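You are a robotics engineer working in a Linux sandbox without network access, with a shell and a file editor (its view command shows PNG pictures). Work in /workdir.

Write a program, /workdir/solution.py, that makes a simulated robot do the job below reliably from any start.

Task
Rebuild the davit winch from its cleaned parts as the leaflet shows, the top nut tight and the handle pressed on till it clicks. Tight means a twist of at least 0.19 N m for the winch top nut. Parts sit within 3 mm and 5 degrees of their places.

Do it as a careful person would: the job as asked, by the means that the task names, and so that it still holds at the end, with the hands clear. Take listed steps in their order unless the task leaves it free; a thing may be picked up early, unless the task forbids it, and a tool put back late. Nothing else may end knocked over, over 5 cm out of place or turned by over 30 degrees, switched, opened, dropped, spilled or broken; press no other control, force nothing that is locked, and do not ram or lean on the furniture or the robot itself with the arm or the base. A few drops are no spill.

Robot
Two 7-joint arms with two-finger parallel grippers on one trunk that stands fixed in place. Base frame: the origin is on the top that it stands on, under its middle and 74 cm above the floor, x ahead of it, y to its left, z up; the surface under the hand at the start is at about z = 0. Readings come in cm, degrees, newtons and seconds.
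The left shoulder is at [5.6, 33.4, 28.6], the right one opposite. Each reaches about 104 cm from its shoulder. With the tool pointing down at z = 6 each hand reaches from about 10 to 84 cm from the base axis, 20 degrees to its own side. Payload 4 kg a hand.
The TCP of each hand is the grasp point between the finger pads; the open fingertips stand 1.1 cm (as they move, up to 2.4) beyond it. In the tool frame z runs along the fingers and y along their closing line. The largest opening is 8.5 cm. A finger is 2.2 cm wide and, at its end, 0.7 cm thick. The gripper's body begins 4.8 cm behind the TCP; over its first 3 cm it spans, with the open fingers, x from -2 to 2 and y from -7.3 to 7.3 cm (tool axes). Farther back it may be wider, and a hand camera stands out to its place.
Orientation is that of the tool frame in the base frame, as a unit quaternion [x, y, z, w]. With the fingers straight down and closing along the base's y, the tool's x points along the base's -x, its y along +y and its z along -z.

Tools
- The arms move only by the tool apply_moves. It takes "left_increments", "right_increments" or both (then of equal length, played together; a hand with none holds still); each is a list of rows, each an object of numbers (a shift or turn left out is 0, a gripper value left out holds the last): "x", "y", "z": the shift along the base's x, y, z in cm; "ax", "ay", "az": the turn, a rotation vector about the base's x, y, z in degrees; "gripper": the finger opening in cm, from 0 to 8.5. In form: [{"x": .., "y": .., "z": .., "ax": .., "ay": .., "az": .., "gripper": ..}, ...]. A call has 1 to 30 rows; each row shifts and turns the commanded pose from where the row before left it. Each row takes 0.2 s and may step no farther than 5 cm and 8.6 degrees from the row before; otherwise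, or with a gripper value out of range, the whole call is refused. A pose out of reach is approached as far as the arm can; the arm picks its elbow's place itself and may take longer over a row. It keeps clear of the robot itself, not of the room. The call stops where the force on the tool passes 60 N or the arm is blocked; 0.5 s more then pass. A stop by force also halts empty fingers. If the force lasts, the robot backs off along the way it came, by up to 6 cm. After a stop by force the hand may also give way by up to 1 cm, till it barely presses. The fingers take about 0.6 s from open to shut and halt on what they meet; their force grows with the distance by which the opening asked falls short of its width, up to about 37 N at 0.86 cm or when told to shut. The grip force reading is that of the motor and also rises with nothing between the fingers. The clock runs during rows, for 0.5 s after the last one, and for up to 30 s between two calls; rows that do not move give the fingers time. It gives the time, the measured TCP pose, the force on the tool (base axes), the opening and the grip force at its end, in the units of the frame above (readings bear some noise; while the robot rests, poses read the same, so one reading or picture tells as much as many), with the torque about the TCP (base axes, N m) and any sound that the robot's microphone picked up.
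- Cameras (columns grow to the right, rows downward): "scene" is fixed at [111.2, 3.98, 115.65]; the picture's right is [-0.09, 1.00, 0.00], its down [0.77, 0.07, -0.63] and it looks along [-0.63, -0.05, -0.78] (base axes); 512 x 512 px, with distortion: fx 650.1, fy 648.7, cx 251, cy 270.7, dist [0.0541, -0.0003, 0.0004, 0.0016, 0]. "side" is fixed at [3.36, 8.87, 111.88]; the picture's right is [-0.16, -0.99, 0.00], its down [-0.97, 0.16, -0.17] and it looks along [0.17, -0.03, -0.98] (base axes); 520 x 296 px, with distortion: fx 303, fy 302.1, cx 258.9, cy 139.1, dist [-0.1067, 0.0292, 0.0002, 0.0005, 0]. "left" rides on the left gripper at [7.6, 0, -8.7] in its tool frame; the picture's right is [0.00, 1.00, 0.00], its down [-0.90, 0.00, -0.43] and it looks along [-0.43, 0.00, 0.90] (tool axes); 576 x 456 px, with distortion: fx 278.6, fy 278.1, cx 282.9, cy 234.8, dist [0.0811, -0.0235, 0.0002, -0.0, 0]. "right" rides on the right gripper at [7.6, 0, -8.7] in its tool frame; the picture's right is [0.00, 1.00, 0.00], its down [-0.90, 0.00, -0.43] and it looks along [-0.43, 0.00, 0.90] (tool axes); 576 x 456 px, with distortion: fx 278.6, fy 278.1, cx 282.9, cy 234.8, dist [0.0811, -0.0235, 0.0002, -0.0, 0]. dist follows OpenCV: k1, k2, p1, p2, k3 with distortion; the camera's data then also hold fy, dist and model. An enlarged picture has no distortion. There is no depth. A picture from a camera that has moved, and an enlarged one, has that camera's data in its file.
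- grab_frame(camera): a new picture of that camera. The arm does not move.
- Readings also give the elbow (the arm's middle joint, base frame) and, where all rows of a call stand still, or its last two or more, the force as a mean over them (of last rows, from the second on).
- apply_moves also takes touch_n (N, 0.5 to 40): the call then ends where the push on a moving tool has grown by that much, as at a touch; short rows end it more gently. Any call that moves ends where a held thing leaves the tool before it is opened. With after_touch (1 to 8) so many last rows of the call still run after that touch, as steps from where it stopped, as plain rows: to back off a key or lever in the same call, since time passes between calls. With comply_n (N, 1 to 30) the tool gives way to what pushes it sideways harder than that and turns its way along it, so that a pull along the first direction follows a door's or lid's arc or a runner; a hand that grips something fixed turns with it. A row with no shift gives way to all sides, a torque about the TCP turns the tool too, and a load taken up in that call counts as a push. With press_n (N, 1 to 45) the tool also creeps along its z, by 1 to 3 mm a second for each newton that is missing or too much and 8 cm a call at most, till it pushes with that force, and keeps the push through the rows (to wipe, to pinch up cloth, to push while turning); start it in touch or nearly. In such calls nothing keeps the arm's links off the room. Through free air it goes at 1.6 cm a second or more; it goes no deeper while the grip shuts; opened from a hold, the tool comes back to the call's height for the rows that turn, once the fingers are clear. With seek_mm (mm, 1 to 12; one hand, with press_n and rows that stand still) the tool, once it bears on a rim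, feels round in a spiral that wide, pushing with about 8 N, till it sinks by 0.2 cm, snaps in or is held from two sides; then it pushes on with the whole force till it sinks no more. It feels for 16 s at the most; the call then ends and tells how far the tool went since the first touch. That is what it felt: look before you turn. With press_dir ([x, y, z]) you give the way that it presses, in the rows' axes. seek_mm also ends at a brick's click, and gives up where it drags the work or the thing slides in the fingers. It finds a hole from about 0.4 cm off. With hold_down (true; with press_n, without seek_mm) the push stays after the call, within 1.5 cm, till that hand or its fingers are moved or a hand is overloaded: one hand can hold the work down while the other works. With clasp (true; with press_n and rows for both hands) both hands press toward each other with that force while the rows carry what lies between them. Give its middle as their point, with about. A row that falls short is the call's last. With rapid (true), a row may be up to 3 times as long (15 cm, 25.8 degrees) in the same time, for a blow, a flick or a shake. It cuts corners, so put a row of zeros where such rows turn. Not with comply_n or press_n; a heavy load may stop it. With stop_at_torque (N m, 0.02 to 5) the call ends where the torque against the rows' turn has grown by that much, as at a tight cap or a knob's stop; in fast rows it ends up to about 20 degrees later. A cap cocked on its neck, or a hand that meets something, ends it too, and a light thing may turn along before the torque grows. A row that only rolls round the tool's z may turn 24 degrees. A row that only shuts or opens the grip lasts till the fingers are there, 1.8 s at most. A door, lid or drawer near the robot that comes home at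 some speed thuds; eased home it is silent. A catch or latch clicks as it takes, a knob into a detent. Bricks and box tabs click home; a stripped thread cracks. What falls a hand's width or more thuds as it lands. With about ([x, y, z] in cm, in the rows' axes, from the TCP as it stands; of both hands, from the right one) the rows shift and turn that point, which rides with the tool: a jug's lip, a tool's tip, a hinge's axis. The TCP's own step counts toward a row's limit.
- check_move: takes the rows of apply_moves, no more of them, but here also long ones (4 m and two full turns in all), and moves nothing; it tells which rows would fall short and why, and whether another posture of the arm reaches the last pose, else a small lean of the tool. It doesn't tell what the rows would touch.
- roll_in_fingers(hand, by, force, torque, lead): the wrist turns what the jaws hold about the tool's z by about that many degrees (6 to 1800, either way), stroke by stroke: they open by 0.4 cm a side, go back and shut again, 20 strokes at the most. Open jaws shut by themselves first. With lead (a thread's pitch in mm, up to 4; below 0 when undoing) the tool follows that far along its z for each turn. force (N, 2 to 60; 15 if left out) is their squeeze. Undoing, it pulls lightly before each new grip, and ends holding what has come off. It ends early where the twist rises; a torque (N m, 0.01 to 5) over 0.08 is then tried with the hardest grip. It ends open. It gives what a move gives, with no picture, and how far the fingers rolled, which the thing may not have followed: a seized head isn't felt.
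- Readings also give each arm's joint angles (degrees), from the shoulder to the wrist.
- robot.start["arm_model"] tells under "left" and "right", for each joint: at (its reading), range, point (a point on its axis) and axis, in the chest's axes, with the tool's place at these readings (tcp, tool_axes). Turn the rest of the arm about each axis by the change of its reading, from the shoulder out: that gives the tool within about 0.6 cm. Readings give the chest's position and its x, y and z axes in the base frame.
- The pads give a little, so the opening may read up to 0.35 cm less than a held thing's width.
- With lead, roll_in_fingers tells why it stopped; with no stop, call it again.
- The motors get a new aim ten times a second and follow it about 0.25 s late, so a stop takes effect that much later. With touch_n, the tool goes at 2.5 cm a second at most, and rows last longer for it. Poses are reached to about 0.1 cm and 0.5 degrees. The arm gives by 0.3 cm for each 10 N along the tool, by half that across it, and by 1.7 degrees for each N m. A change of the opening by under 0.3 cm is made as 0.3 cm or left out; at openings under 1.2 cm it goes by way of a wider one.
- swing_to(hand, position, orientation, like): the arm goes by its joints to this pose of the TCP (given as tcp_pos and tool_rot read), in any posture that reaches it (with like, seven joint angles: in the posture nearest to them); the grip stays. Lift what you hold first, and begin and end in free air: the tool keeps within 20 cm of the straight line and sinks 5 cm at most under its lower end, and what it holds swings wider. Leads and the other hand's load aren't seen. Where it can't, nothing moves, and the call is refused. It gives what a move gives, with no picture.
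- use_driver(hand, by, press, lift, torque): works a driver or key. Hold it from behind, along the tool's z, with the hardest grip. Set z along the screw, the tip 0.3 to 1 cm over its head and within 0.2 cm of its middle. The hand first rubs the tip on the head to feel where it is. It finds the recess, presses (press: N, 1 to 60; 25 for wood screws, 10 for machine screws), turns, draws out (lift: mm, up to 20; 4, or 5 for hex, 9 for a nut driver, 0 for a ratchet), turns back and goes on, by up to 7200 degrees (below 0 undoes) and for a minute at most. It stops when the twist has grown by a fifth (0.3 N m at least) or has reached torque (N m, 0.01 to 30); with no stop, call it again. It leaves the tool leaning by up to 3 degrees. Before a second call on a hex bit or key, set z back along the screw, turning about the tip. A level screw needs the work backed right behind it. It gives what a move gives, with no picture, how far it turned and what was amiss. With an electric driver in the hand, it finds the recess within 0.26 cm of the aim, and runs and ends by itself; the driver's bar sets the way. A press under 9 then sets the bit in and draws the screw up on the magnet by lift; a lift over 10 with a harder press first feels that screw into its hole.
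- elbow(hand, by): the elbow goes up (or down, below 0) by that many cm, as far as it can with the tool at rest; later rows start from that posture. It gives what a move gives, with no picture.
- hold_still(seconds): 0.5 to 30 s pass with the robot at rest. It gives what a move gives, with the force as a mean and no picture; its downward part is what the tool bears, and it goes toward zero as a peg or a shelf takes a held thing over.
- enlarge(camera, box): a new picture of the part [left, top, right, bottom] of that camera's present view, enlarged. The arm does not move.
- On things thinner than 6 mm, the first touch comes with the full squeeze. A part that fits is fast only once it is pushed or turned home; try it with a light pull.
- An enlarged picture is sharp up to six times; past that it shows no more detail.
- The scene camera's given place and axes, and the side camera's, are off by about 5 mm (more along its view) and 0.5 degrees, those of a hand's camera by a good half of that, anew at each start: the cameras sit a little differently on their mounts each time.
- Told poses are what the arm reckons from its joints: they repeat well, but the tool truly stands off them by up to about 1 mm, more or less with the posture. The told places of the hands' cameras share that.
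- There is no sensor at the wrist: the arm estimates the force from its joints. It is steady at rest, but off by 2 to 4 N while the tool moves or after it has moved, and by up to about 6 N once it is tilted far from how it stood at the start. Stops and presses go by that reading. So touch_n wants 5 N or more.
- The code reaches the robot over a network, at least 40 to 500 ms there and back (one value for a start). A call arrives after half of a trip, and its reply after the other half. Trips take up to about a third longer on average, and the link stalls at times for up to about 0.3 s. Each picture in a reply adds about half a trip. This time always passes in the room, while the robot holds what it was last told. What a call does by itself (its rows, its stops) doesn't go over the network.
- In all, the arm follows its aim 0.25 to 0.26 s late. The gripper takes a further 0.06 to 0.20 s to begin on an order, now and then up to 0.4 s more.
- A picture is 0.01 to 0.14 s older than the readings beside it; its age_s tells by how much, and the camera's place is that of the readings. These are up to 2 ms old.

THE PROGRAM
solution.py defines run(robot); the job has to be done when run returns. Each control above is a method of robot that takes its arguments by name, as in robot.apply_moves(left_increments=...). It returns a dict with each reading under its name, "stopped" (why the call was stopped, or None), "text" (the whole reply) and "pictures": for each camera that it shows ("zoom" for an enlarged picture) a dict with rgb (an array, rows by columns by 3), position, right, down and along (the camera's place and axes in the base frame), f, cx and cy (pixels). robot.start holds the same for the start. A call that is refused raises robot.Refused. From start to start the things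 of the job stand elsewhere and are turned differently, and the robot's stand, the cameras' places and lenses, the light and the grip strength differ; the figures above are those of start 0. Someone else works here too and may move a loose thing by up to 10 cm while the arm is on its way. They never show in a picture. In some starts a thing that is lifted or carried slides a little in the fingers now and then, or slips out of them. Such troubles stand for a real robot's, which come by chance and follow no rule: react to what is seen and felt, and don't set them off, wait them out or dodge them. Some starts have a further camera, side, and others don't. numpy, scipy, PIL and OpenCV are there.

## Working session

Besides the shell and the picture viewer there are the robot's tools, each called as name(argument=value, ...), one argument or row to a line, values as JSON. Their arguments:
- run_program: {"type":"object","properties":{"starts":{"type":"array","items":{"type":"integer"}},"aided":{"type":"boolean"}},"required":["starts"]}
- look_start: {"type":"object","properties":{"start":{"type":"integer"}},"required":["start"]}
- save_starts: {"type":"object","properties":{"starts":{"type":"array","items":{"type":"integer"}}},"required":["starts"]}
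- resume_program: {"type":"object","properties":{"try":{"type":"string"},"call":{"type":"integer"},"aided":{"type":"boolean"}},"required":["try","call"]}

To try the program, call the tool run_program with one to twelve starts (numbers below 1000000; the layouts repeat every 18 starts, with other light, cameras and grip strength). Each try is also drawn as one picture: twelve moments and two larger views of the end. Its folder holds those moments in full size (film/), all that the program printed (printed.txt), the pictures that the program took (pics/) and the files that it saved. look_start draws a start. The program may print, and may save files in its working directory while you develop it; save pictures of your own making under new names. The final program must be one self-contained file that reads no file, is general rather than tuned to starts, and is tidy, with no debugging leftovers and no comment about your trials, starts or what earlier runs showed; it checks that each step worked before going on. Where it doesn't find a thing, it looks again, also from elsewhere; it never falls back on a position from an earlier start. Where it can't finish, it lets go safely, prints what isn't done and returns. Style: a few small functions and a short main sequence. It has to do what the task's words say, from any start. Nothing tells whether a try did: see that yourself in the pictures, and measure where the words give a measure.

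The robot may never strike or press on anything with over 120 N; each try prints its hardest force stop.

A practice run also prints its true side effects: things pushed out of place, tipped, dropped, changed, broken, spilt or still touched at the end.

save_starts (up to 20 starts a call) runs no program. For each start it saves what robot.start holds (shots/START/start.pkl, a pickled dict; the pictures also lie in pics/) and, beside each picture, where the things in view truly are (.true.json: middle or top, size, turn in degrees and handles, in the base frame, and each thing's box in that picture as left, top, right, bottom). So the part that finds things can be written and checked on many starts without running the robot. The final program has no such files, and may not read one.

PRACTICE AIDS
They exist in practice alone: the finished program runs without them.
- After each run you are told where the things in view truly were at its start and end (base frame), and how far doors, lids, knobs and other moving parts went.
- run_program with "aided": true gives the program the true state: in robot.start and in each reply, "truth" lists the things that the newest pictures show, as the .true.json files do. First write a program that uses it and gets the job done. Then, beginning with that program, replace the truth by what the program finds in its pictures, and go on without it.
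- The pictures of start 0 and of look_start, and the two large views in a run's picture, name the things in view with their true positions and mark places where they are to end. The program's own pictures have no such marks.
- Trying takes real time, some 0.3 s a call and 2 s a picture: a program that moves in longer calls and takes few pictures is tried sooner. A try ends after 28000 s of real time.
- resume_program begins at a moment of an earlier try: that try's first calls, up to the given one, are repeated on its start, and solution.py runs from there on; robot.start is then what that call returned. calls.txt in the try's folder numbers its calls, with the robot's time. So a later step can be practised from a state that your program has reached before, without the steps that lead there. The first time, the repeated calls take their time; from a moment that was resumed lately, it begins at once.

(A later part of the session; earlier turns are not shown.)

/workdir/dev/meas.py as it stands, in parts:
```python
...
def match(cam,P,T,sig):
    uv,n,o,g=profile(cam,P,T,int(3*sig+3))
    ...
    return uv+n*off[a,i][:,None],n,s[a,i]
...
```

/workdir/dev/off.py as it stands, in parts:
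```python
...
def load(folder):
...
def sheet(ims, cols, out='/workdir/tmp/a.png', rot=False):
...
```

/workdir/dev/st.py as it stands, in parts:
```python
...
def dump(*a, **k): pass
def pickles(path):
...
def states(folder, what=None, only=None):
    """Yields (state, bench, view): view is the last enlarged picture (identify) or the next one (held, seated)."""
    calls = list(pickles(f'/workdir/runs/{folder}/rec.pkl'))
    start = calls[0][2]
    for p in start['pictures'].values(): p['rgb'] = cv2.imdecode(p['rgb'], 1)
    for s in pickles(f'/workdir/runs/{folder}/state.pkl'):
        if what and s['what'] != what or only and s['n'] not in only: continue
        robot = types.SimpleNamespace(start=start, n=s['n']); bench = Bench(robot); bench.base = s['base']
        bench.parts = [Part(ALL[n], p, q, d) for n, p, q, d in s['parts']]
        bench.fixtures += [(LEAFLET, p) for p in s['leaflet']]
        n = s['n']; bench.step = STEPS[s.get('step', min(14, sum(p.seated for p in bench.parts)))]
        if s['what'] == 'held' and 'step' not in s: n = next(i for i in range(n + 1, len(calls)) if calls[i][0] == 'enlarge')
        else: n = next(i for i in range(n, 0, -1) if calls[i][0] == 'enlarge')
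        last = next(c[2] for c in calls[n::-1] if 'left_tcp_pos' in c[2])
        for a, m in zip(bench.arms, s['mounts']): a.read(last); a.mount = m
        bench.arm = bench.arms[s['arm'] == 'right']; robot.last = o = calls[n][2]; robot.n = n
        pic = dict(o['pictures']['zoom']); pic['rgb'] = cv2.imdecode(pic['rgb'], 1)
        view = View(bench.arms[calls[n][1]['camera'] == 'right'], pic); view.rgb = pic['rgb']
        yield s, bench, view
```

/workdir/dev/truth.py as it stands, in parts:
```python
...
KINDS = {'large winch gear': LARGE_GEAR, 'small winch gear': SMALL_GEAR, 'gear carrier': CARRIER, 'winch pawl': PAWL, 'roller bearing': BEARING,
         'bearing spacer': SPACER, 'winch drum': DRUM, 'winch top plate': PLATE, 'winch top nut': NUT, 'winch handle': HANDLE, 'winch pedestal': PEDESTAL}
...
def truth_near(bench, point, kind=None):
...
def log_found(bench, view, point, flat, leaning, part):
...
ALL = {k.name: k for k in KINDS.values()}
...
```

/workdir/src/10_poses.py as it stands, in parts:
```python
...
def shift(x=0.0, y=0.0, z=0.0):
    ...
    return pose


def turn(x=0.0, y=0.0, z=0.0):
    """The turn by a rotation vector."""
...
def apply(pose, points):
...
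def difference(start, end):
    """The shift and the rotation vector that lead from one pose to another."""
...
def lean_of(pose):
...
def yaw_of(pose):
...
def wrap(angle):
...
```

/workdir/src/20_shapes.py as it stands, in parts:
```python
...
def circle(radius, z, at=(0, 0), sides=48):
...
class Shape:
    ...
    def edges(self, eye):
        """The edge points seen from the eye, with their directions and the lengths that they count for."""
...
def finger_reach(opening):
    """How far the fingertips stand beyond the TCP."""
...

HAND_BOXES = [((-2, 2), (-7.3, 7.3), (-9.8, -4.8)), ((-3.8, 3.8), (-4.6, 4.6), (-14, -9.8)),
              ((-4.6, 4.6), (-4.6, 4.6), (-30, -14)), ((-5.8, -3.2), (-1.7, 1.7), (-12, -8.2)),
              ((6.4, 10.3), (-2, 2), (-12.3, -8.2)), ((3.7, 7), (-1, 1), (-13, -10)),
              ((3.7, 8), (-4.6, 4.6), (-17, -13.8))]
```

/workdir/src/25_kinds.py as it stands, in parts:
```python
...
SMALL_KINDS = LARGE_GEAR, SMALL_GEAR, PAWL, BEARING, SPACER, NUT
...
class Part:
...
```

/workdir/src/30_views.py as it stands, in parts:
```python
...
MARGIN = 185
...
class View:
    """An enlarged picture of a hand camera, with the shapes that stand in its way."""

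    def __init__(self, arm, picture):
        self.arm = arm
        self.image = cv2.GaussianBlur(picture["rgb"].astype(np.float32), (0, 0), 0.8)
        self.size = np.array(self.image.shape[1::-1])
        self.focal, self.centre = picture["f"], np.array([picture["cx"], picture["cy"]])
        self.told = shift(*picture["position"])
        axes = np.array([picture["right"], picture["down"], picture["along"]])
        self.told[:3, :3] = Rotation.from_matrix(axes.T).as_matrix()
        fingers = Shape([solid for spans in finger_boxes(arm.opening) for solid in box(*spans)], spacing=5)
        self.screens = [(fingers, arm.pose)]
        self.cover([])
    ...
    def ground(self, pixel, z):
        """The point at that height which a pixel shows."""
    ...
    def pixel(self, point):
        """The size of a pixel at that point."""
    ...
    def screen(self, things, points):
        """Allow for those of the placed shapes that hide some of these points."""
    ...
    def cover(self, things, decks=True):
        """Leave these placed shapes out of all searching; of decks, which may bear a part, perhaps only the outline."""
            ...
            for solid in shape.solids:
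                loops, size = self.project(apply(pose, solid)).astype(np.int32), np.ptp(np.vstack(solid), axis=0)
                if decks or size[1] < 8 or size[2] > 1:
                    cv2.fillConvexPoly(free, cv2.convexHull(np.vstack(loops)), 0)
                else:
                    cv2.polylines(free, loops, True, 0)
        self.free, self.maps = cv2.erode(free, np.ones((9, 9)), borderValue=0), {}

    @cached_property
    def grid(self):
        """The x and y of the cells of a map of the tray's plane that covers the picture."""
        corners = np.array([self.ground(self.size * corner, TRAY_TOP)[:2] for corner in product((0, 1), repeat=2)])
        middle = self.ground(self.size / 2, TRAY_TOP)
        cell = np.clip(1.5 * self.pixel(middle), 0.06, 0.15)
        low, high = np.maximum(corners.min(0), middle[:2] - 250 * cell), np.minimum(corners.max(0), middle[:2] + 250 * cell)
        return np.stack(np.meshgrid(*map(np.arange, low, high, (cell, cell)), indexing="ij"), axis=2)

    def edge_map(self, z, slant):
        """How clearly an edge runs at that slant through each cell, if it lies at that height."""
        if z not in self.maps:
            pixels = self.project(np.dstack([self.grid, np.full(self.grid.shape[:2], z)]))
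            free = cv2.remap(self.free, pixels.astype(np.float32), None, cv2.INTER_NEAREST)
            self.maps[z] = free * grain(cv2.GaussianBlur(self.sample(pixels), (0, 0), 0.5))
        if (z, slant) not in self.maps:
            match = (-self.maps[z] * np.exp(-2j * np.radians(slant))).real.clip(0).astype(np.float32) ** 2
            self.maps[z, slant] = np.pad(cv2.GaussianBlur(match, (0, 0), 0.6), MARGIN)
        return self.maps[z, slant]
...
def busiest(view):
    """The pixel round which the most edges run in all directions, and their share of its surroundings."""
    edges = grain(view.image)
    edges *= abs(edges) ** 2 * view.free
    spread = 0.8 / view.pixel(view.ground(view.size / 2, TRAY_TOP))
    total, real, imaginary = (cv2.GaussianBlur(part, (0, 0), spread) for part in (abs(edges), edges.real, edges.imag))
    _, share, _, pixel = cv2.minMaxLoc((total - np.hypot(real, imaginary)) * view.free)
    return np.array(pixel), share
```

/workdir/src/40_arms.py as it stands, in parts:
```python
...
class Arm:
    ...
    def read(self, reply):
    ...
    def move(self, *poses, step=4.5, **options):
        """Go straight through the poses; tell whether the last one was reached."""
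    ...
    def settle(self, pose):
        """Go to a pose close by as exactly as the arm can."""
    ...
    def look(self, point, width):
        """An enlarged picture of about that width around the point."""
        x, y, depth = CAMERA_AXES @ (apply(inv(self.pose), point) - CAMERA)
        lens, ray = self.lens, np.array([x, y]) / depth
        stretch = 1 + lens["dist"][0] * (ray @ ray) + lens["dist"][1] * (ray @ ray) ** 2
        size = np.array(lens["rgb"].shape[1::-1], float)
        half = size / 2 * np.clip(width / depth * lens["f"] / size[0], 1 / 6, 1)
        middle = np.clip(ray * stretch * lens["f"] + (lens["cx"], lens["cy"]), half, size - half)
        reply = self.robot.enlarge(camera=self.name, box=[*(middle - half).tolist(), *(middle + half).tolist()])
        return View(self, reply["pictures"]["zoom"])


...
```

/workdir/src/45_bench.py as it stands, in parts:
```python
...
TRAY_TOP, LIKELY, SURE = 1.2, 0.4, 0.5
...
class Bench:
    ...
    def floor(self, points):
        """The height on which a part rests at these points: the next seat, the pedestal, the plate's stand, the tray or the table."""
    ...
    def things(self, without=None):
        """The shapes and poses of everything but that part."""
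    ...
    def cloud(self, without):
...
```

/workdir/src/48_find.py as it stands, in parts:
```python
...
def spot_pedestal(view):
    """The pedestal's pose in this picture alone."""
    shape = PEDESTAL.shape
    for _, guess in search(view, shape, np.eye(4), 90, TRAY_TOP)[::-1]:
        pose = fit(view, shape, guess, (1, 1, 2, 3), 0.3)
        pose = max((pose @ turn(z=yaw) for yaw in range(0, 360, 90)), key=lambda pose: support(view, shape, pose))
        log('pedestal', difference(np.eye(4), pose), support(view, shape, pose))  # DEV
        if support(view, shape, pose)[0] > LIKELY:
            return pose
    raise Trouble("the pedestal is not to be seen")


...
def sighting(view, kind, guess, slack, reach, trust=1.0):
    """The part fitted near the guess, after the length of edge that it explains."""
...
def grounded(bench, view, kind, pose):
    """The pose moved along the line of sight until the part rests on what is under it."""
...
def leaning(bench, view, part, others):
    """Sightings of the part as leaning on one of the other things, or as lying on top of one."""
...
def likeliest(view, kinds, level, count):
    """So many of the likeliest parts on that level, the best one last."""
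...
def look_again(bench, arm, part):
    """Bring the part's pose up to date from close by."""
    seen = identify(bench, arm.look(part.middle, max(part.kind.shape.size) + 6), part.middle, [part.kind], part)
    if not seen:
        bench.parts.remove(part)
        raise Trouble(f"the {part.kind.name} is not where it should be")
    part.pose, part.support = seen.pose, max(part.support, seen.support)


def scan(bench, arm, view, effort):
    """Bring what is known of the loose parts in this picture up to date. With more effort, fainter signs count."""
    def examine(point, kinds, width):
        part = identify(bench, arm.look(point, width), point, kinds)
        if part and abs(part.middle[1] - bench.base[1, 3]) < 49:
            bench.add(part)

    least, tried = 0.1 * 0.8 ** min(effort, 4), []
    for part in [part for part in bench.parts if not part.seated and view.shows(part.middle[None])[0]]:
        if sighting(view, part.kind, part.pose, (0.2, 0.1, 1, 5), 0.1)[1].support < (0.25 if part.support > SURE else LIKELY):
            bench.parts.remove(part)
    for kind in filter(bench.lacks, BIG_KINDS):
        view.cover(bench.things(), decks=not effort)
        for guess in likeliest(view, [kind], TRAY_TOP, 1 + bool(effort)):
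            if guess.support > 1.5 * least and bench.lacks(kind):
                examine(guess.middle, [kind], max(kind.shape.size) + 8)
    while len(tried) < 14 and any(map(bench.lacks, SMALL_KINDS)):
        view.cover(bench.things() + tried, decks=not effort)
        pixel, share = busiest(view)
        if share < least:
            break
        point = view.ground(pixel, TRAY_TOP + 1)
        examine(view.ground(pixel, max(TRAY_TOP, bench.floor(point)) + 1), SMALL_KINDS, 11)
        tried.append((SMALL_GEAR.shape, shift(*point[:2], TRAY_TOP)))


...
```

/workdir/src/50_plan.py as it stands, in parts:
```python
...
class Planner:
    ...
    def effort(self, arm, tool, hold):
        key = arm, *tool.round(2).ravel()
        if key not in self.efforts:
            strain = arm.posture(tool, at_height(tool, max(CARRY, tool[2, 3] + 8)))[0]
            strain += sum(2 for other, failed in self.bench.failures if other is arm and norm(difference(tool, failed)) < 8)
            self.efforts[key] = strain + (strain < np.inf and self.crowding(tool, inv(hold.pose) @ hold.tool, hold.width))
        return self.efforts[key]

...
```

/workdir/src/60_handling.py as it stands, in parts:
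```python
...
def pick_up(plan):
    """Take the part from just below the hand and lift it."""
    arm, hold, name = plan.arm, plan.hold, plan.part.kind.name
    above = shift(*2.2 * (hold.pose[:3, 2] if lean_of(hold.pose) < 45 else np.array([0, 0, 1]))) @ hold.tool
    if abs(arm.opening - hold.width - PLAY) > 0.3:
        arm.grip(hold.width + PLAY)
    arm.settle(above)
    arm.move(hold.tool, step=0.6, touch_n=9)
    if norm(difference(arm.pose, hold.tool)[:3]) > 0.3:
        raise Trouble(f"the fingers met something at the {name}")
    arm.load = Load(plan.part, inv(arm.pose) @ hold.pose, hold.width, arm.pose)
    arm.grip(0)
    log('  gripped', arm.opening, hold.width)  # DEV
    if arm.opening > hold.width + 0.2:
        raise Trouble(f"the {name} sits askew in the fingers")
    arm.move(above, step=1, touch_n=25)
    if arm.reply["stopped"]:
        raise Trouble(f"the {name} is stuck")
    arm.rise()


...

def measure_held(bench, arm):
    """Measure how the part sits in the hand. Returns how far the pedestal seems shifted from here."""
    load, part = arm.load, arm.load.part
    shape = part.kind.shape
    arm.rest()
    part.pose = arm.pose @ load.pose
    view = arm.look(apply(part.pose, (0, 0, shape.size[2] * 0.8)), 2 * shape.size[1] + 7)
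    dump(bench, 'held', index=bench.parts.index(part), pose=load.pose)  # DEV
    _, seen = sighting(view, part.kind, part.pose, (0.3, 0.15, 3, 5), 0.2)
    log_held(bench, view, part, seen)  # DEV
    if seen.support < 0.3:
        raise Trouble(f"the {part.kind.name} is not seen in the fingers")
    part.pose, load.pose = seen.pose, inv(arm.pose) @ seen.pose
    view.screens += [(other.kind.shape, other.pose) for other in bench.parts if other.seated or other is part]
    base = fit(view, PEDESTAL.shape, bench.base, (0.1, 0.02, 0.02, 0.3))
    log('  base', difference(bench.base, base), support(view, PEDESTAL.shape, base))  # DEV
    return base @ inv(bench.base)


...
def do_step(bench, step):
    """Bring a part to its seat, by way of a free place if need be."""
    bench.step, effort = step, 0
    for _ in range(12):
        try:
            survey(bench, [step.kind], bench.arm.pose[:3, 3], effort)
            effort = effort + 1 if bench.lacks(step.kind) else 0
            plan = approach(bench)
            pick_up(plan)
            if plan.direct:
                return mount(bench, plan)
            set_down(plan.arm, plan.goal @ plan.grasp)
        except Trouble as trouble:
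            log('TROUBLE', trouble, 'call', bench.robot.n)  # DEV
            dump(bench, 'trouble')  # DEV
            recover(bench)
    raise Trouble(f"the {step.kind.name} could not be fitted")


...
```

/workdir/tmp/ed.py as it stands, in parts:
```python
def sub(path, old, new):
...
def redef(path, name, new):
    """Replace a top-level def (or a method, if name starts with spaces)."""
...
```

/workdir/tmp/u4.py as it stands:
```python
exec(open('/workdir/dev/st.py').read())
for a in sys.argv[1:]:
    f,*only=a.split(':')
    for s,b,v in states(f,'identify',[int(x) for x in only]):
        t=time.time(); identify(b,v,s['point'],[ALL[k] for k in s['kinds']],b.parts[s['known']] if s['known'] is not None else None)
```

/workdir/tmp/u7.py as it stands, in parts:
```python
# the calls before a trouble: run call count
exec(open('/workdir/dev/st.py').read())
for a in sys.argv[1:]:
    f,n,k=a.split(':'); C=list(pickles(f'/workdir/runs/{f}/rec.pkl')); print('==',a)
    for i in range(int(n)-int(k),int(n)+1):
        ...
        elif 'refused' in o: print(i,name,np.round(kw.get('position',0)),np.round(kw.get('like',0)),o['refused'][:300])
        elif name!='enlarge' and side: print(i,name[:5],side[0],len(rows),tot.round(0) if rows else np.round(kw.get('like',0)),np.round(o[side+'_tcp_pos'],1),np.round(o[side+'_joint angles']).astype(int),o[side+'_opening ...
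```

View /workdir/tmp/a.png

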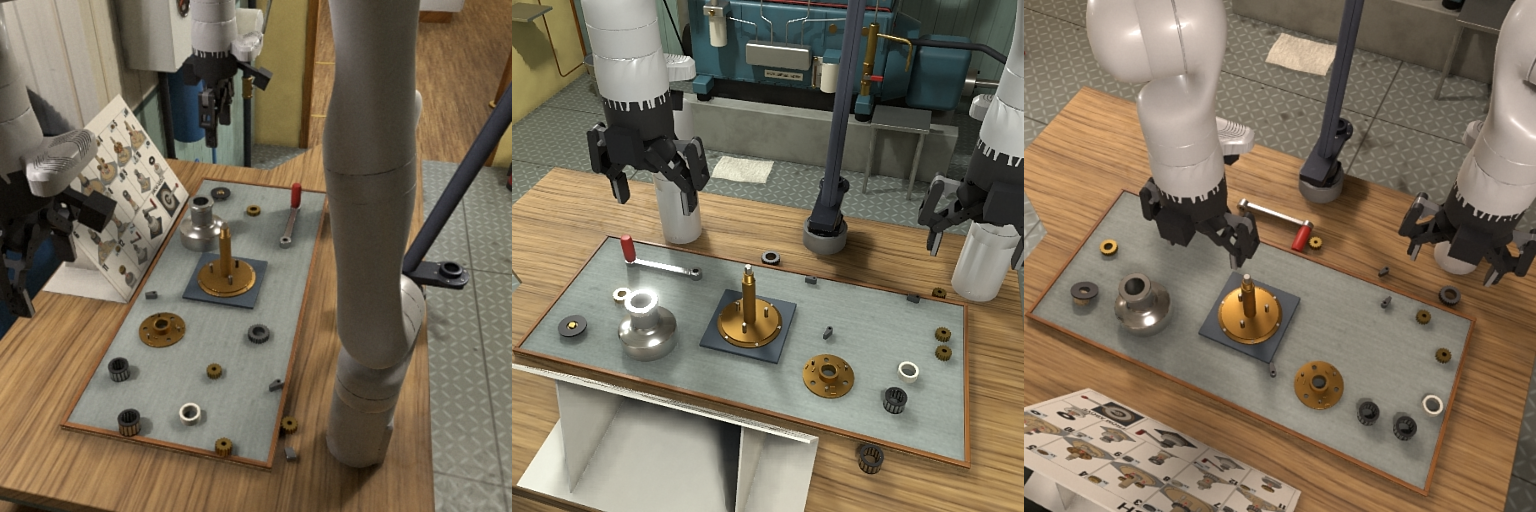

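```bash
cd /workdir && OMP_NUM_THREADS=1 python3 tmp/u7.py 014_start22:367:3 014_start27:282:3 014_start32:214:5 014_start27:326:3 2>&1 | sed 's/  */ /g; s/\. / /g' | cut -c1-220; cat tmp/t13.py; cat > tmp/t13.py <<'E'
exec(open('/workdir/dev/st.py').read())
ims=[]
for a in sys.argv[1:]:
    f,*ns=a.split(':'); C=list(pickles(f'/workdir/runs/{f}/rec.pkl'))
    for n in ns:
        P=C[int(n)][2]['pictures']; im=cv2.imdecode(P.get('zoom',next(iter(P.values())))['rgb'],1); cv2.putText(im,f'{f[4:]} {n}',(3,14),0,.5,(255,255,0),1); ims.append(im)
sheet(ims,3)
E
python3 tmp/t13.py 014_start22:27:42:34:45:47:49
```

```text
== 014_start22:367:3
364 apply l 3 [ 0 0 -4 0 0 2.] [49.5 9.2 6.1] [ 59 74 57 56 -26 97 -127] 3.11 [] 
365 apply l 4 [ 0 -0 -2 -0 -0 -0.] [49.6 9.2 4.1] [ 59 75 56 56 -27 95 -128] 3.11 [] 
366 apply l 1 [0 0 0 0 0 0] [49.6 9.2 4.1] [ 59 75 56 56 -27 95 -128] 0.0 [] 
367 apply l 1 [0 0 0 0 0 0] [49.6 9.2 4.1] [ 59 75 56 56 -27 95 -128] 3.19 [] 
== 014_start27:282:3
279 apply r 3 [-0 -0 -4 0 0 -0.] [17 25.1 5.3] [ 48 75 -73 67 60 78 -109] 3.25 [] 
280 apply r 4 [-0 -0 -2 0 -0 -0.] [17 25.1 3.1] [ 47 77 -73 69 62 76 -111] 3.25 [] 
281 apply r 1 [0 0 0 0 0 0] [17 25.1 3.2] [ 48 77 -73 69 62 76 -111] 0.0 [] 
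282 apply r 1 [0 0 0 0 0 0] [17 25.1 3.2] [ 48 77 -73 69 62 76 -111] 3.19 [] 
== 014_start32:214:5
209 apply r 1 [-0 -0 0 0 0 -0.] [16.1 20.1 5 ] [ 77 41 -13 112 82 20 -102] 3.13 [] 
210 apply r 1 [ 0 0 0 0 0 -0.] [16.2 20.1 5 ] [ 76 41 -13 112 82 19 -102] 3.13 [] 
211 apply r 1 [-0 0 0 -0 -0 -0.] [16.2 20.2 5.2] [ 76 41 -13 112 81 19 -102] 3.13 [] 
212 apply r 4 [-0 -0 -2 -0 -0 0.] [16.2 20.2 2.8] [ 79 44 -10 112 91 18 -112] 3.13 [] 
213 apply r 1 [0 0 0 0 0 0] [16.2 20.2 2.8] [ 79 44 -10 112 91 18 -112] 0.0 [] 
214 apply r 1 [0 0 0 0 0 0] [16.2 20.2 2.8] [ 79 44 -10 112 91 18 -112] 3.19 [] 
== 014_start27:326:3
323 apply r 3 [-0 -0 -4 -0 -0 2.] [28.3 26.4 6.1] [ 85 59 33 63 -30 64 148] 3.19 [] 
324 apply r 4 [-0 0 -2 -0 -0 -0.] [28.2 26.4 4 ] [ 84 60 32 64 -30 62 148] 3.19 [] 
325 apply r 1 [0 0 0 0 0 0] [28.2 26.8 4.7] [ 85 60 33 64 -30 62 147] 0.0 [] 
326 apply r 1 [0 0 0 0 0 0] [28.2 26.8 4.7] [ 85 60 33 64 -30 62 147] 3.19 [] 
exec(open('/workdir/dev/off.py').read())
log, arms, views = load(sys.argv[1])
V = {v.n: v for v in views}
ims = []
for n in map(int, sys.argv[2:]):
    n = min(V, key=lambda k: abs(k - n)); im = V[n].rgb.copy(); cv2.putText(im, str(n), (5, 20), 0, .7, (255, 255, 0), 2); ims.append(im)
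sheet(ims, 3)
```

View /workdir/tmp/a.png

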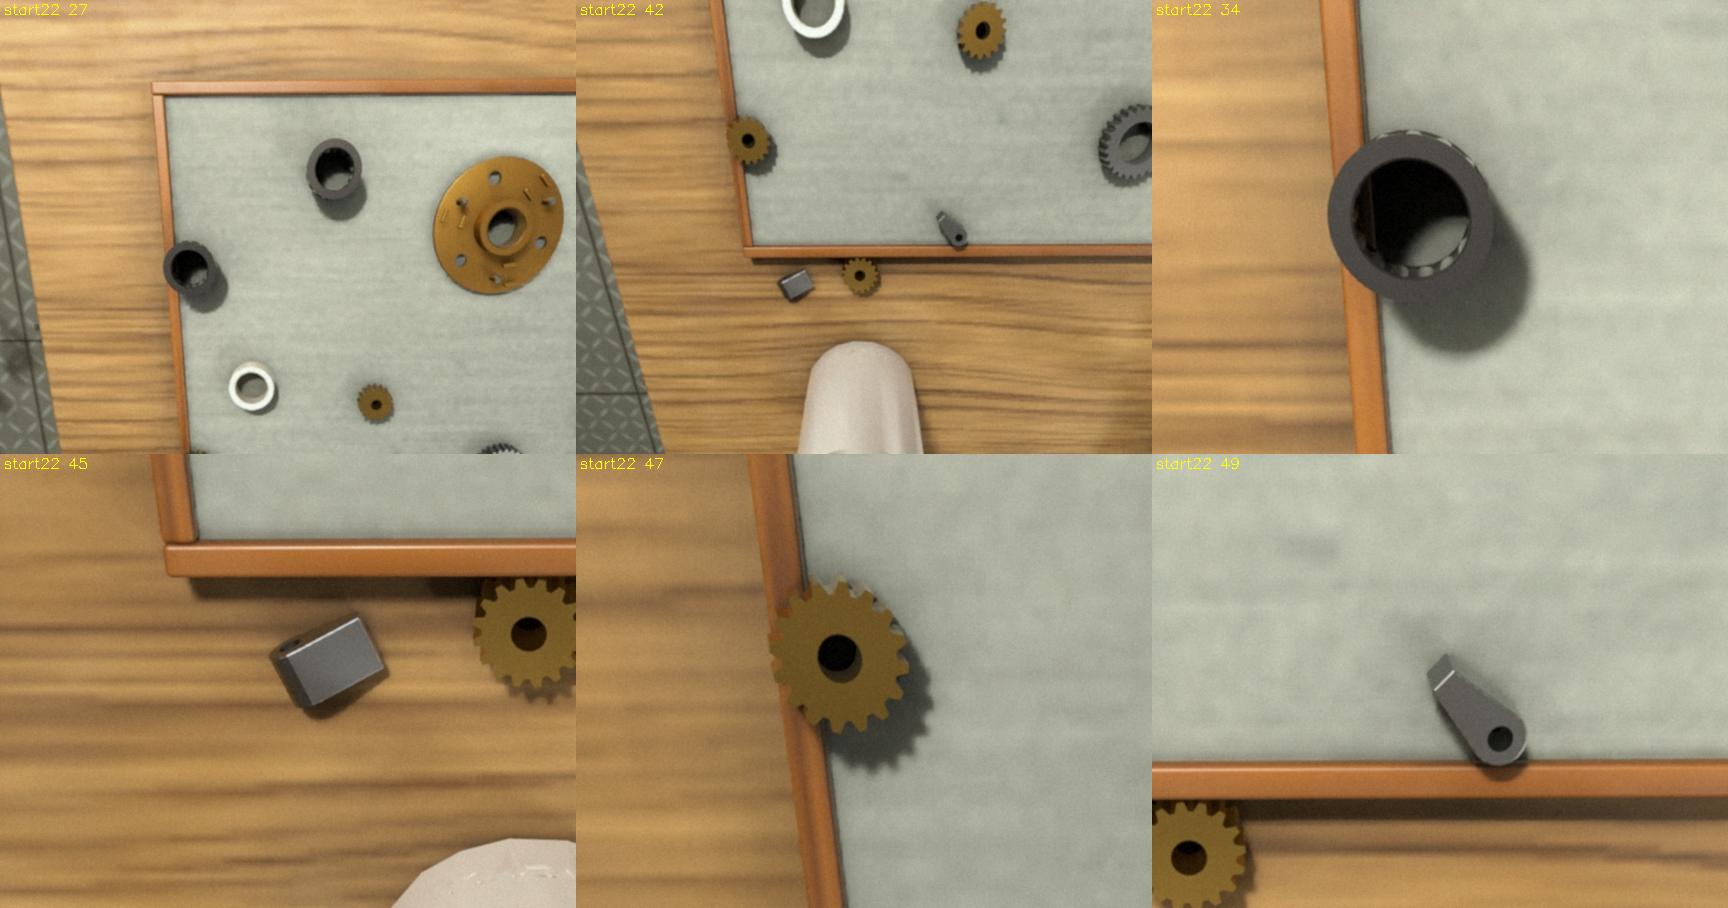

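```bash
cd /workdir && cat > tmp/u8.py <<'E'
exec(open('/workdir/dev/st.py').read())
f,*only=sys.argv[1].split(':')
for s,b,v in states(f,'identify',[int(x) for x in only]):
    point=s['point']; t=truth_near(b,point); print(s['n'],point,b.floor(point),t['name'],t['centre'],t['tilt'])
    v.cover(b.things(),decks=False)
    G=likeliest(v,[ALL[k] for k in s['kinds']],b.floor(point),40)[::-1]
    for g in G[:4]+[g for g in G[4:] if g.kind is KINDS[t['name']] and norm(g.middle-t['centre'])<2]:
        e,p=sighting(v,g.kind,grounded(b,v,g.kind,g.pose),(1,.02,.3,10),.15)
        print('  ',G.index(g),g.kind.name,round(lean_of(g.pose)),round(g.support,3),(g.middle-t['centre']).round(1),round(yaw_of(g.pose)),'->',round(e,1),round(p.support,2),(p.middle-t['centre']).round(1))
E
OMP_NUM_THREADS=1 python3 tmp/u8.py 014_start22:34:45:47:49; python3 - <<'E'
exec(open('/workdir/dev/st.py').read())
for f,n,pt in (('22',366,(49.3,9.7)),('27',281,(17,25)),('32',213,(16.3,20.5)),('27',325,(28.8,26.6))):
    C=list(pickles(f'/workdir/runs/014_start{f}/rec.pkl')); last=None
    for i in range(n-6,n+12):
        T=[t for t in C[i][2].get('truth',[]) if 'pawl' in t['name']]
        if T:
            t=min(T,key=lambda t:norm(np.subtract(t['centre'][:2],pt))); k=(t['centre'],t['yaw'],t['tilt'])
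            if k!=last: print(f,i-n,C[i][0],k)
            last=k
E
```

```text
34 [41.41 38.62  2.2 ] 1.2 roller bearing [41.6, 39.4, 2.7] 9
   0 pawl 90 0.36 [-1.6 -0.1 -1. ] 50 -> -0.2 0.16 [-1.5 -0.2 -1. ]
   1 pawl 90 0.354 [-0.3 -1.3 -1. ] -60 -> 0.4 0.24 [-0.3 -1.2 -1. ]
   2 bearing 90 0.354 [-1.6 -1.1  0.3] -52 -> -0.1 0.18 [-1.5 -1.1  0.2]
   3 spacer 90 0.301 [0.3 0.1 0.2] -62 -> 1.2 0.3 [0.3 0.1 0.2]
   5 bearing 0 0.286 [-1.3 -1.  -0.2] 0 -> -0.9 0.16 [-1.3 -1.  -0.2]
   8 bearing 90 0.223 [-0.3 -1.   0.3] 21 -> -0.4 0.17 [-0.2 -1.   0.2]
   13 bearing 0 0.162 [-0.1 -0.1 -0.2] 0 -> 4.0 0.37 [-0.1 -0.1 -0.2]
45 [16.04 38.41  2.2 ] 0.0 winch pawl [15.7, 38.0, 0.5] 90
   0 pawl 90 0.447 [-0.2 -0.1 -0. ] 30 -> -0.0 0.2 [-0.2 -0.1 -0. ]
   1 spacer 90 0.321 [ 0.7 -0.6  1.2] -54 -> 0.5 0.26 [ 0.8 -0.6  1.2]
   2 pawl 0 0.296 [-0.4 -0.4  0.2] -70 -> 0.8 0.28 [-0.3 -0.5  0.2]
   3 bearing 90 0.29 [ 0.4 -0.8  1.3] 117 -> -0.2 0.18 [ 0.4 -0.9  1.3]
   8 pawl 0 0.238 [-0.1  0.5  0.2] 30 -> -0.2 0.18 [-0.1  0.5  0.2]
47 [25.48 39.26  2.2 ] 1.2 small winch gear [25.9, 40.0, 2.2] 14
   0 pawl 90 0.26 [-0.7 -1.  -0.5] -70 -> -0.1 0.19 [-0.7 -1.  -0.5]
   1 pawl 90 0.258 [-0.  -0.8 -0.5] -60 -> -0.4 0.16 [ 0.  -0.8 -0.5]
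   2 spacer 90 0.231 [-1.1 -0.7  0.7] -46 -> -0.3 0.15 [-1.1 -0.7  0.7]
   3 spacer 90 0.219 [-0.3 -0.7  0.7] 24 -> -0.1 0.19 [-0.3 -0.7  0.7]
   8 small gear 90 0.163 [-0.5 -1.1  0.3] 10 -> -2.9 0.09 [-0.5 -1.1  0.3]
   11 small gear 0 0.153 [-0.1 -0.1 -0.3] 15 -> 4.0 0.43 [-0.1 -0.2 -0.3]
   12 small gear 90 0.153 [-0.6 -1.   0.3] 100 -> -2.7 0.1 [-0.6 -0.9  0.3]
   20 small gear 0 0.109 [-0.9 -0.5 -0.3] 0 -> -0.5 0.17 [-0.9 -0.6 -0.3]
49 [21.15 27.32  2.2 ] 1.2 winch pawl [20.2, 26.6, 1.9] 0
   0 pawl 90 0.337 [-3.9  4.1 -0.2] 90 -> 1.0 0.36 [-4.3  4.1 -1.4]
   1 pawl 90 0.291 [-4.6  4.1 -0.2] 90 -> 1.3 0.47 [-5.1  4.1 -1.4]
   2 spacer 90 0.286 [-3.4  3.2  1. ] 88 -> -0.1 0.19 [-3.8  3.2 -0.2]
   3 spacer 90 0.266 [-2.5  3.3  1. ] 97 -> -0.9 0.15 [-2.9  3.2 -0.2]
   6 pawl 0 0.197 [0.1 0.4 0. ] -160 -> 0.1 0.2 [0.2 0.3 0. ]
22 -6 apply_moves ([49.4, 9.7, 1.9], 21.0, 0)
22 -2 apply_moves ([48.3, 15.3, 1.9], 78.0, 0)
27 -6 apply_moves ([17.0, 25.1, 0.7], 69.0, 0)
27 -2 apply_moves ([9.6, 26.0, 0.7], 92.0, 0)
27 -1 apply_moves ([8.8, 26.0, 0.7], 91.0, 0)
32 -6 enlarge ([16.3, 20.5, 0.7], -31.0, 0)
32 -5 apply_moves ([17.2, 25.7, 0.7], -21.0, 0)
27 -6 apply_moves ([28.9, 26.7, 1.7], 111.0, 90)
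27 0 apply_moves ([29.2, 27.9, 1.7], 107.0, 90)
27 1 apply_moves ([28.9, 28.6, 1.7], 107.0, 90)
```

```bash
cd /workdir && python3 - <<'E'
exec(open('tmp/ed.py').read())
redef('30', 'search', '''
def edge_scores(view, shape, pose, eye, window):
    """How well the shape's edges, as they look from the eye, match the picture with the shape on each cell of the window."""
    points, directions, weights = shape.edges(apply(inv(pose), eye))
    picks = np.searchsorted(np.cumsum(weights), (np.arange(100) + 0.5) / 100 * weights.sum())
    points, directions = apply(pose, points[picks]), directions[picks] @ pose[:3, :3].T
    rays, levels = (eye - points) / (eye - points)[:, 2:], np.round(points[:, 2:] / 0.4) * 0.4
    slants = np.round(np.angle((directions - rays * directions[:, 2:]) @ (1, 1j, 0), deg=True) / 15).astype(int) % 12
    steps = np.round((points + rays * (levels - points[:, 2:]))[:, :2] / view.cell).astype(int) + MARGIN
    sums = np.zeros((12, *view.grid[window].shape[:2]), np.float32)
    for (i, j), z, slant in zip(steps, levels[:, 0], slants):
        sums[slant] += view.edge_map(z, 15 * slant)[i:, j:][window]
    turns = np.exp(2j * np.radians(np.arange(0, 180, 15))).astype(np.complex64)
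    return (sums.sum(0) - abs(np.tensordot(turns - turns[slants].mean(), sums, 1))) / 100


def search(view, shape, rest, period, level, near=None):
    """The two likeliest poses, after their scores, of a shape that rests in this way on that level, perhaps near a point."""
    corners = apply(rest, shape.corners)
    low, high = corners.min(0), corners.max(0)
    rest = shift(*-(low + high)[:2] / 2, level - low[2]) @ rest
    eye, middle, radius = ((0, 0, 300), (0, 0), 999) if near is None else (view.eye - near * (1, 1, 0), near[:2], 2 + shape.size[0] / 5)
    cells = np.nonzero(abs(view.grid - middle).max(2) < radius)
    window, found, best = tuple(slice(index.min(initial=999), index.max(initial=-1) + 1) for index in cells), [], []
    for yaw in np.arange(0, period or 1, min(period / 3 or 1, 10, 500 * view.cell / norm((high - low)[:2]))) if len(cells[0]) else []:
        scores = edge_scores(view, shape, turn(z=yaw) @ rest, eye, window)
        peaks = np.argwhere((scores >= cv2.dilate(scores, np.ones((19, 19)))) & (scores > 0.5 * scores.max()))
        found += [(scores[i, j], view.grid[window][i, j], yaw) for i, j in peaks]
    for score, place, yaw in sorted(found, key=itemgetter(0), reverse=True):
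        if len(best) < 2 and all(norm(place - other[1]) > 1 or abs(wrap(yaw - other[2])) > 25 for other in best):
            best.append((score, place, yaw))
    return [(score, shift(*place) @ turn(z=yaw) @ rest) for score, place, yaw in best]
''')
sub('30', '''    @cached_property
    def grid(self):
        """The x and y of the cells of a map of the tray's plane that covers the picture."""
        corners = np.array([self.ground(self.size * corner, TRAY_TOP)[:2] for corner in product((0, 1), repeat=2)])
        middle = self.ground(self.size / 2, TRAY_TOP)
        cell = np.clip(1.5 * self.pixel(middle), 0.06, 0.15)
        low, high = np.maximum(corners.min(0), middle[:2] - 250 * cell), np.minimum(corners.max(0), middle[:2] + 250 * cell)
''', '''    @cached_property
    def cell(self):
        return np.clip(1.5 * self.pixel(self.point), 0.06, 0.15)

    @cached_property
    def grid(self):
        """The x and y of the cells of a map that covers the picture."""
        corners = np.array([self.ground(self.size * corner, self.point[2])[:2] for corner in product((0, 1), repeat=2)])
        middle, cell = self.point[:2], self.cell
        low, high = np.maximum(corners.min(0), middle - 250 * cell), np.minimum(corners.max(0), middle + 250 * cell)
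''')
sub('30', '''    """An enlarged picture of a hand camera, with the shapes that stand in its way."""

    def __init__(self, arm, picture):
        self.arm = arm
''', '''    """A hand camera's enlarged picture round a point, with the shapes that stand in its way."""

    def __init__(self, arm, picture, point):
        self.arm, self.point = arm, np.array(point, float)
''')
sub('40', 'return View(self, reply["pictures"]["zoom"])', 'return View(self, reply["pictures"]["zoom"], point)')
sub('30', 'spread = 0.8 / view.pixel(view.ground(view.size / 2, TRAY_TOP))', 'spread = 0.8 / view.pixel(view.point)')
sub('48', 'search(view, shape, np.eye(4), 90, TRAY_TOP)[::-1]', 'search(view, shape, np.eye(4), 90, TRAY_TOP)')
redef('48', 'likeliest', '''
def likeliest(view, kinds, level, near=None):
    """The likeliest parts on that level, in each way in which they can rest; the best one first."""
    guesses = [Part(kind, pose, score) for kind in kinds for rest, period in kind.rests
               for score, pose in search(view, kind.shape, rest, period, level, near)]
    return sorted(guesses, key=lambda guess: -guess.support)
''')
redef('48', 'identify', '''
def identify(bench, view, kinds, known=None):
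    """The part of these kinds that best explains the picture round its point, or None."""
    point, things = view.point, bench.things(known)
    dump(bench, 'identify', point=point, kinds=[k.name for k in kinds], known=bench.parts.index(known) if known else None)  # DEV
    view.cover(things, decks=False)
    view.screen(things, circle(1.5, point[2] + 0.5, point, 12))
    starts = [(guess.kind, grounded(bench, view, guess.kind, guess.pose)) for guess in likeliest(view, kinds, bench.floor(point), point)]
    starts += [(known.kind, known.pose)] if known else []
    found = sorted((sighting(view, kind, pose, (1, 0.02, 0.3, 10), 0.2) for kind, pose in starts), key=itemgetter(0))[-3:]
    others = cKDTree(bench.cloud(known))
    found += [sight for _, part in found for sight in leaning(bench, view, part, others)]
    _, part = max(found, key=itemgetter(0), default=(0, None))
    log_found(bench, view, point, found[:3], found[3:], part)  # DEV
    expected = part and known and norm(part.middle - known.middle) < 0.6
    return part if part and part.support > LIKELY - 0.1 * bool(expected) else None
''')
sub('48', ', part.middle, [part.kind], part)', ', [part.kind], part)')
sub('48', 'identify(bench, arm.look(point, width), point, kinds)', 'identify(bench, arm.look(point, width), kinds)')
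sub('48', 'likeliest(view, [kind], TRAY_TOP, 1 + bool(effort))', 'likeliest(view, [kind], TRAY_TOP)[:1 + bool(effort)]')
sub('48', '''        examine(view.ground(pixel, max(TRAY_TOP, bench.floor(point)) + 1), SMALL_KINDS, 11)''', '''        examine(view.ground(pixel, bench.floor(point) + 1), SMALL_KINDS, 11)''')
# held parts may have slid
sub('60', '''    _, seen = sighting(view, part.kind, part.pose, (0.3, 0.15, 3, 5), 0.2)
''', '''    seen = held_sighting(view, arm)
''')
sub('60', '''def measure_held(bench, arm):''', '''def held_sighting(view, arm):
    """The held part in the picture. If it is not where it was gripped, it may have slid or swung between the pads."""
    kind, pads, found = arm.load.part.kind, shift(z=finger_reach(arm.load.width) - 0.5), []
    for drop, ahead, swing in product((0, 0.4, 0.8), (0, 0.3, -0.3), (0, 10, -10)):
        pose = shift(z=-drop) @ arm.pose @ shift(ahead) @ pads @ turn(y=swing) @ inv(pads) @ arm.load.pose
        found.append(sighting(view, kind, pose, (0.3, 0.15, 3, 5), 0.2, 0.9 if found else 1.0))
        if found[0][1].support > SURE:
            break
    return max(found, key=itemgetter(0))[1]


def measure_held(bench, arm):''')
sub('20', '''              ((3.7, 8), (-4.6, 4.6), (-17, -13.8))]''', '''              ((3.7, 8), (-4.6, 4.6), (-17, -13.8)), ((2, 6.4), (-1, 1), (-8.2, -6.8))]''')
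sub('20', '''HAND_BOXES = [''', '''# The hand with its camera, and the gap between them through which the camera sees the fingers.
HAND_BOXES = [''')
sub('50', '''            strain += sum(2 for other, failed in self.bench.failures if other is arm and norm(difference(tool, failed)) < 8)
''', '''            failures = sum(other is arm and norm(difference(tool, failed) * (5, 5, 5, 1, 1, 1)) < 20 for other, failed in self.bench.failures)
            strain += (0, 3, 6, np.inf)[min(failures, 3)]
''')
sub('60', 'bench.step, effort = step, 0', 'bench.step, bench.failures, effort = step, [], 0')
sub('60', '''    arm.settle(above)
    arm.move(hold.tool, step=0.6, touch_n=9)
''', '''    if arm.move(above, step=1, touch_n=14):
        arm.settle(above)
        arm.move(hold.tool, step=0.6, touch_n=9)
''')
s = open('dev/st.py').read().replace("== 'right'], pic); view.rgb", "== 'right'], pic, s['point'] if 'point' in s else bench.parts[s['index']].middle if 'index' in s else (30, 0, 1)); view.rgb")
open('dev/st.py', 'w').write(s)
s = open('tmp/u4.py').read().replace("v,s['point'],", "v,"); open('tmp/u4.py', 'w').write(s)
E
cat > tmp/idsum.py <<'E'
import sys,re,collections
S=collections.defaultdict(list)
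for l in sys.stdin:
    l=re.sub(' +',' ',l)
    m=re.match(r'\s*(found|reject) (\d+) ([a-z ]+) ([\d.-]+) \[.*?\] lean (\d+) yaw \S+ true ([a-z ]+) off \[(.*?)\] tilt (\d+)',l)
    if not m: print(l[:170].rstrip()); continue
    off=[float(x) for x in m[7].split()]; a,b=int(m[5]),int(m[8])
    good=m[3]==m[6] and max(map(abs,off))<.3 and min(abs(a-b),abs(180-a-b))<4
    if good and m[1]=='found': S[m[3]].append(float(m[4]))
    elif m[1]=='reject' and (max(map(abs,off))>2.5 or m[3] in('top plate','drum','carrier','handle') and m[3]!=m[6]): S['junk'].append(float(m[4]))
    else: print(l[:185].rstrip())
for k,v in S.items(): print(k,len(v),sorted(v)[:4],sorted(v)[-2:])
E
export OMP_NUM_THREADS=1; S=$(seq -s: 20 125); time (python3 tmp/u4.py 014_start22:$S:203 014_start29:$S:730 > tmp/o1.txt 2>&1 & python3 tmp/u4.py 014_start28:$S 014_start32:$S:496:527 014_start27:322 > tmp/o2.txt 2>&1; wait); cat tmp/o1.txt tmp/o2.txt | python3 tmp/idsum.py
```

```text
Still running in the background as job /tmp/bash_jobs.1000/f22ed4639148 (pid 11458).
```

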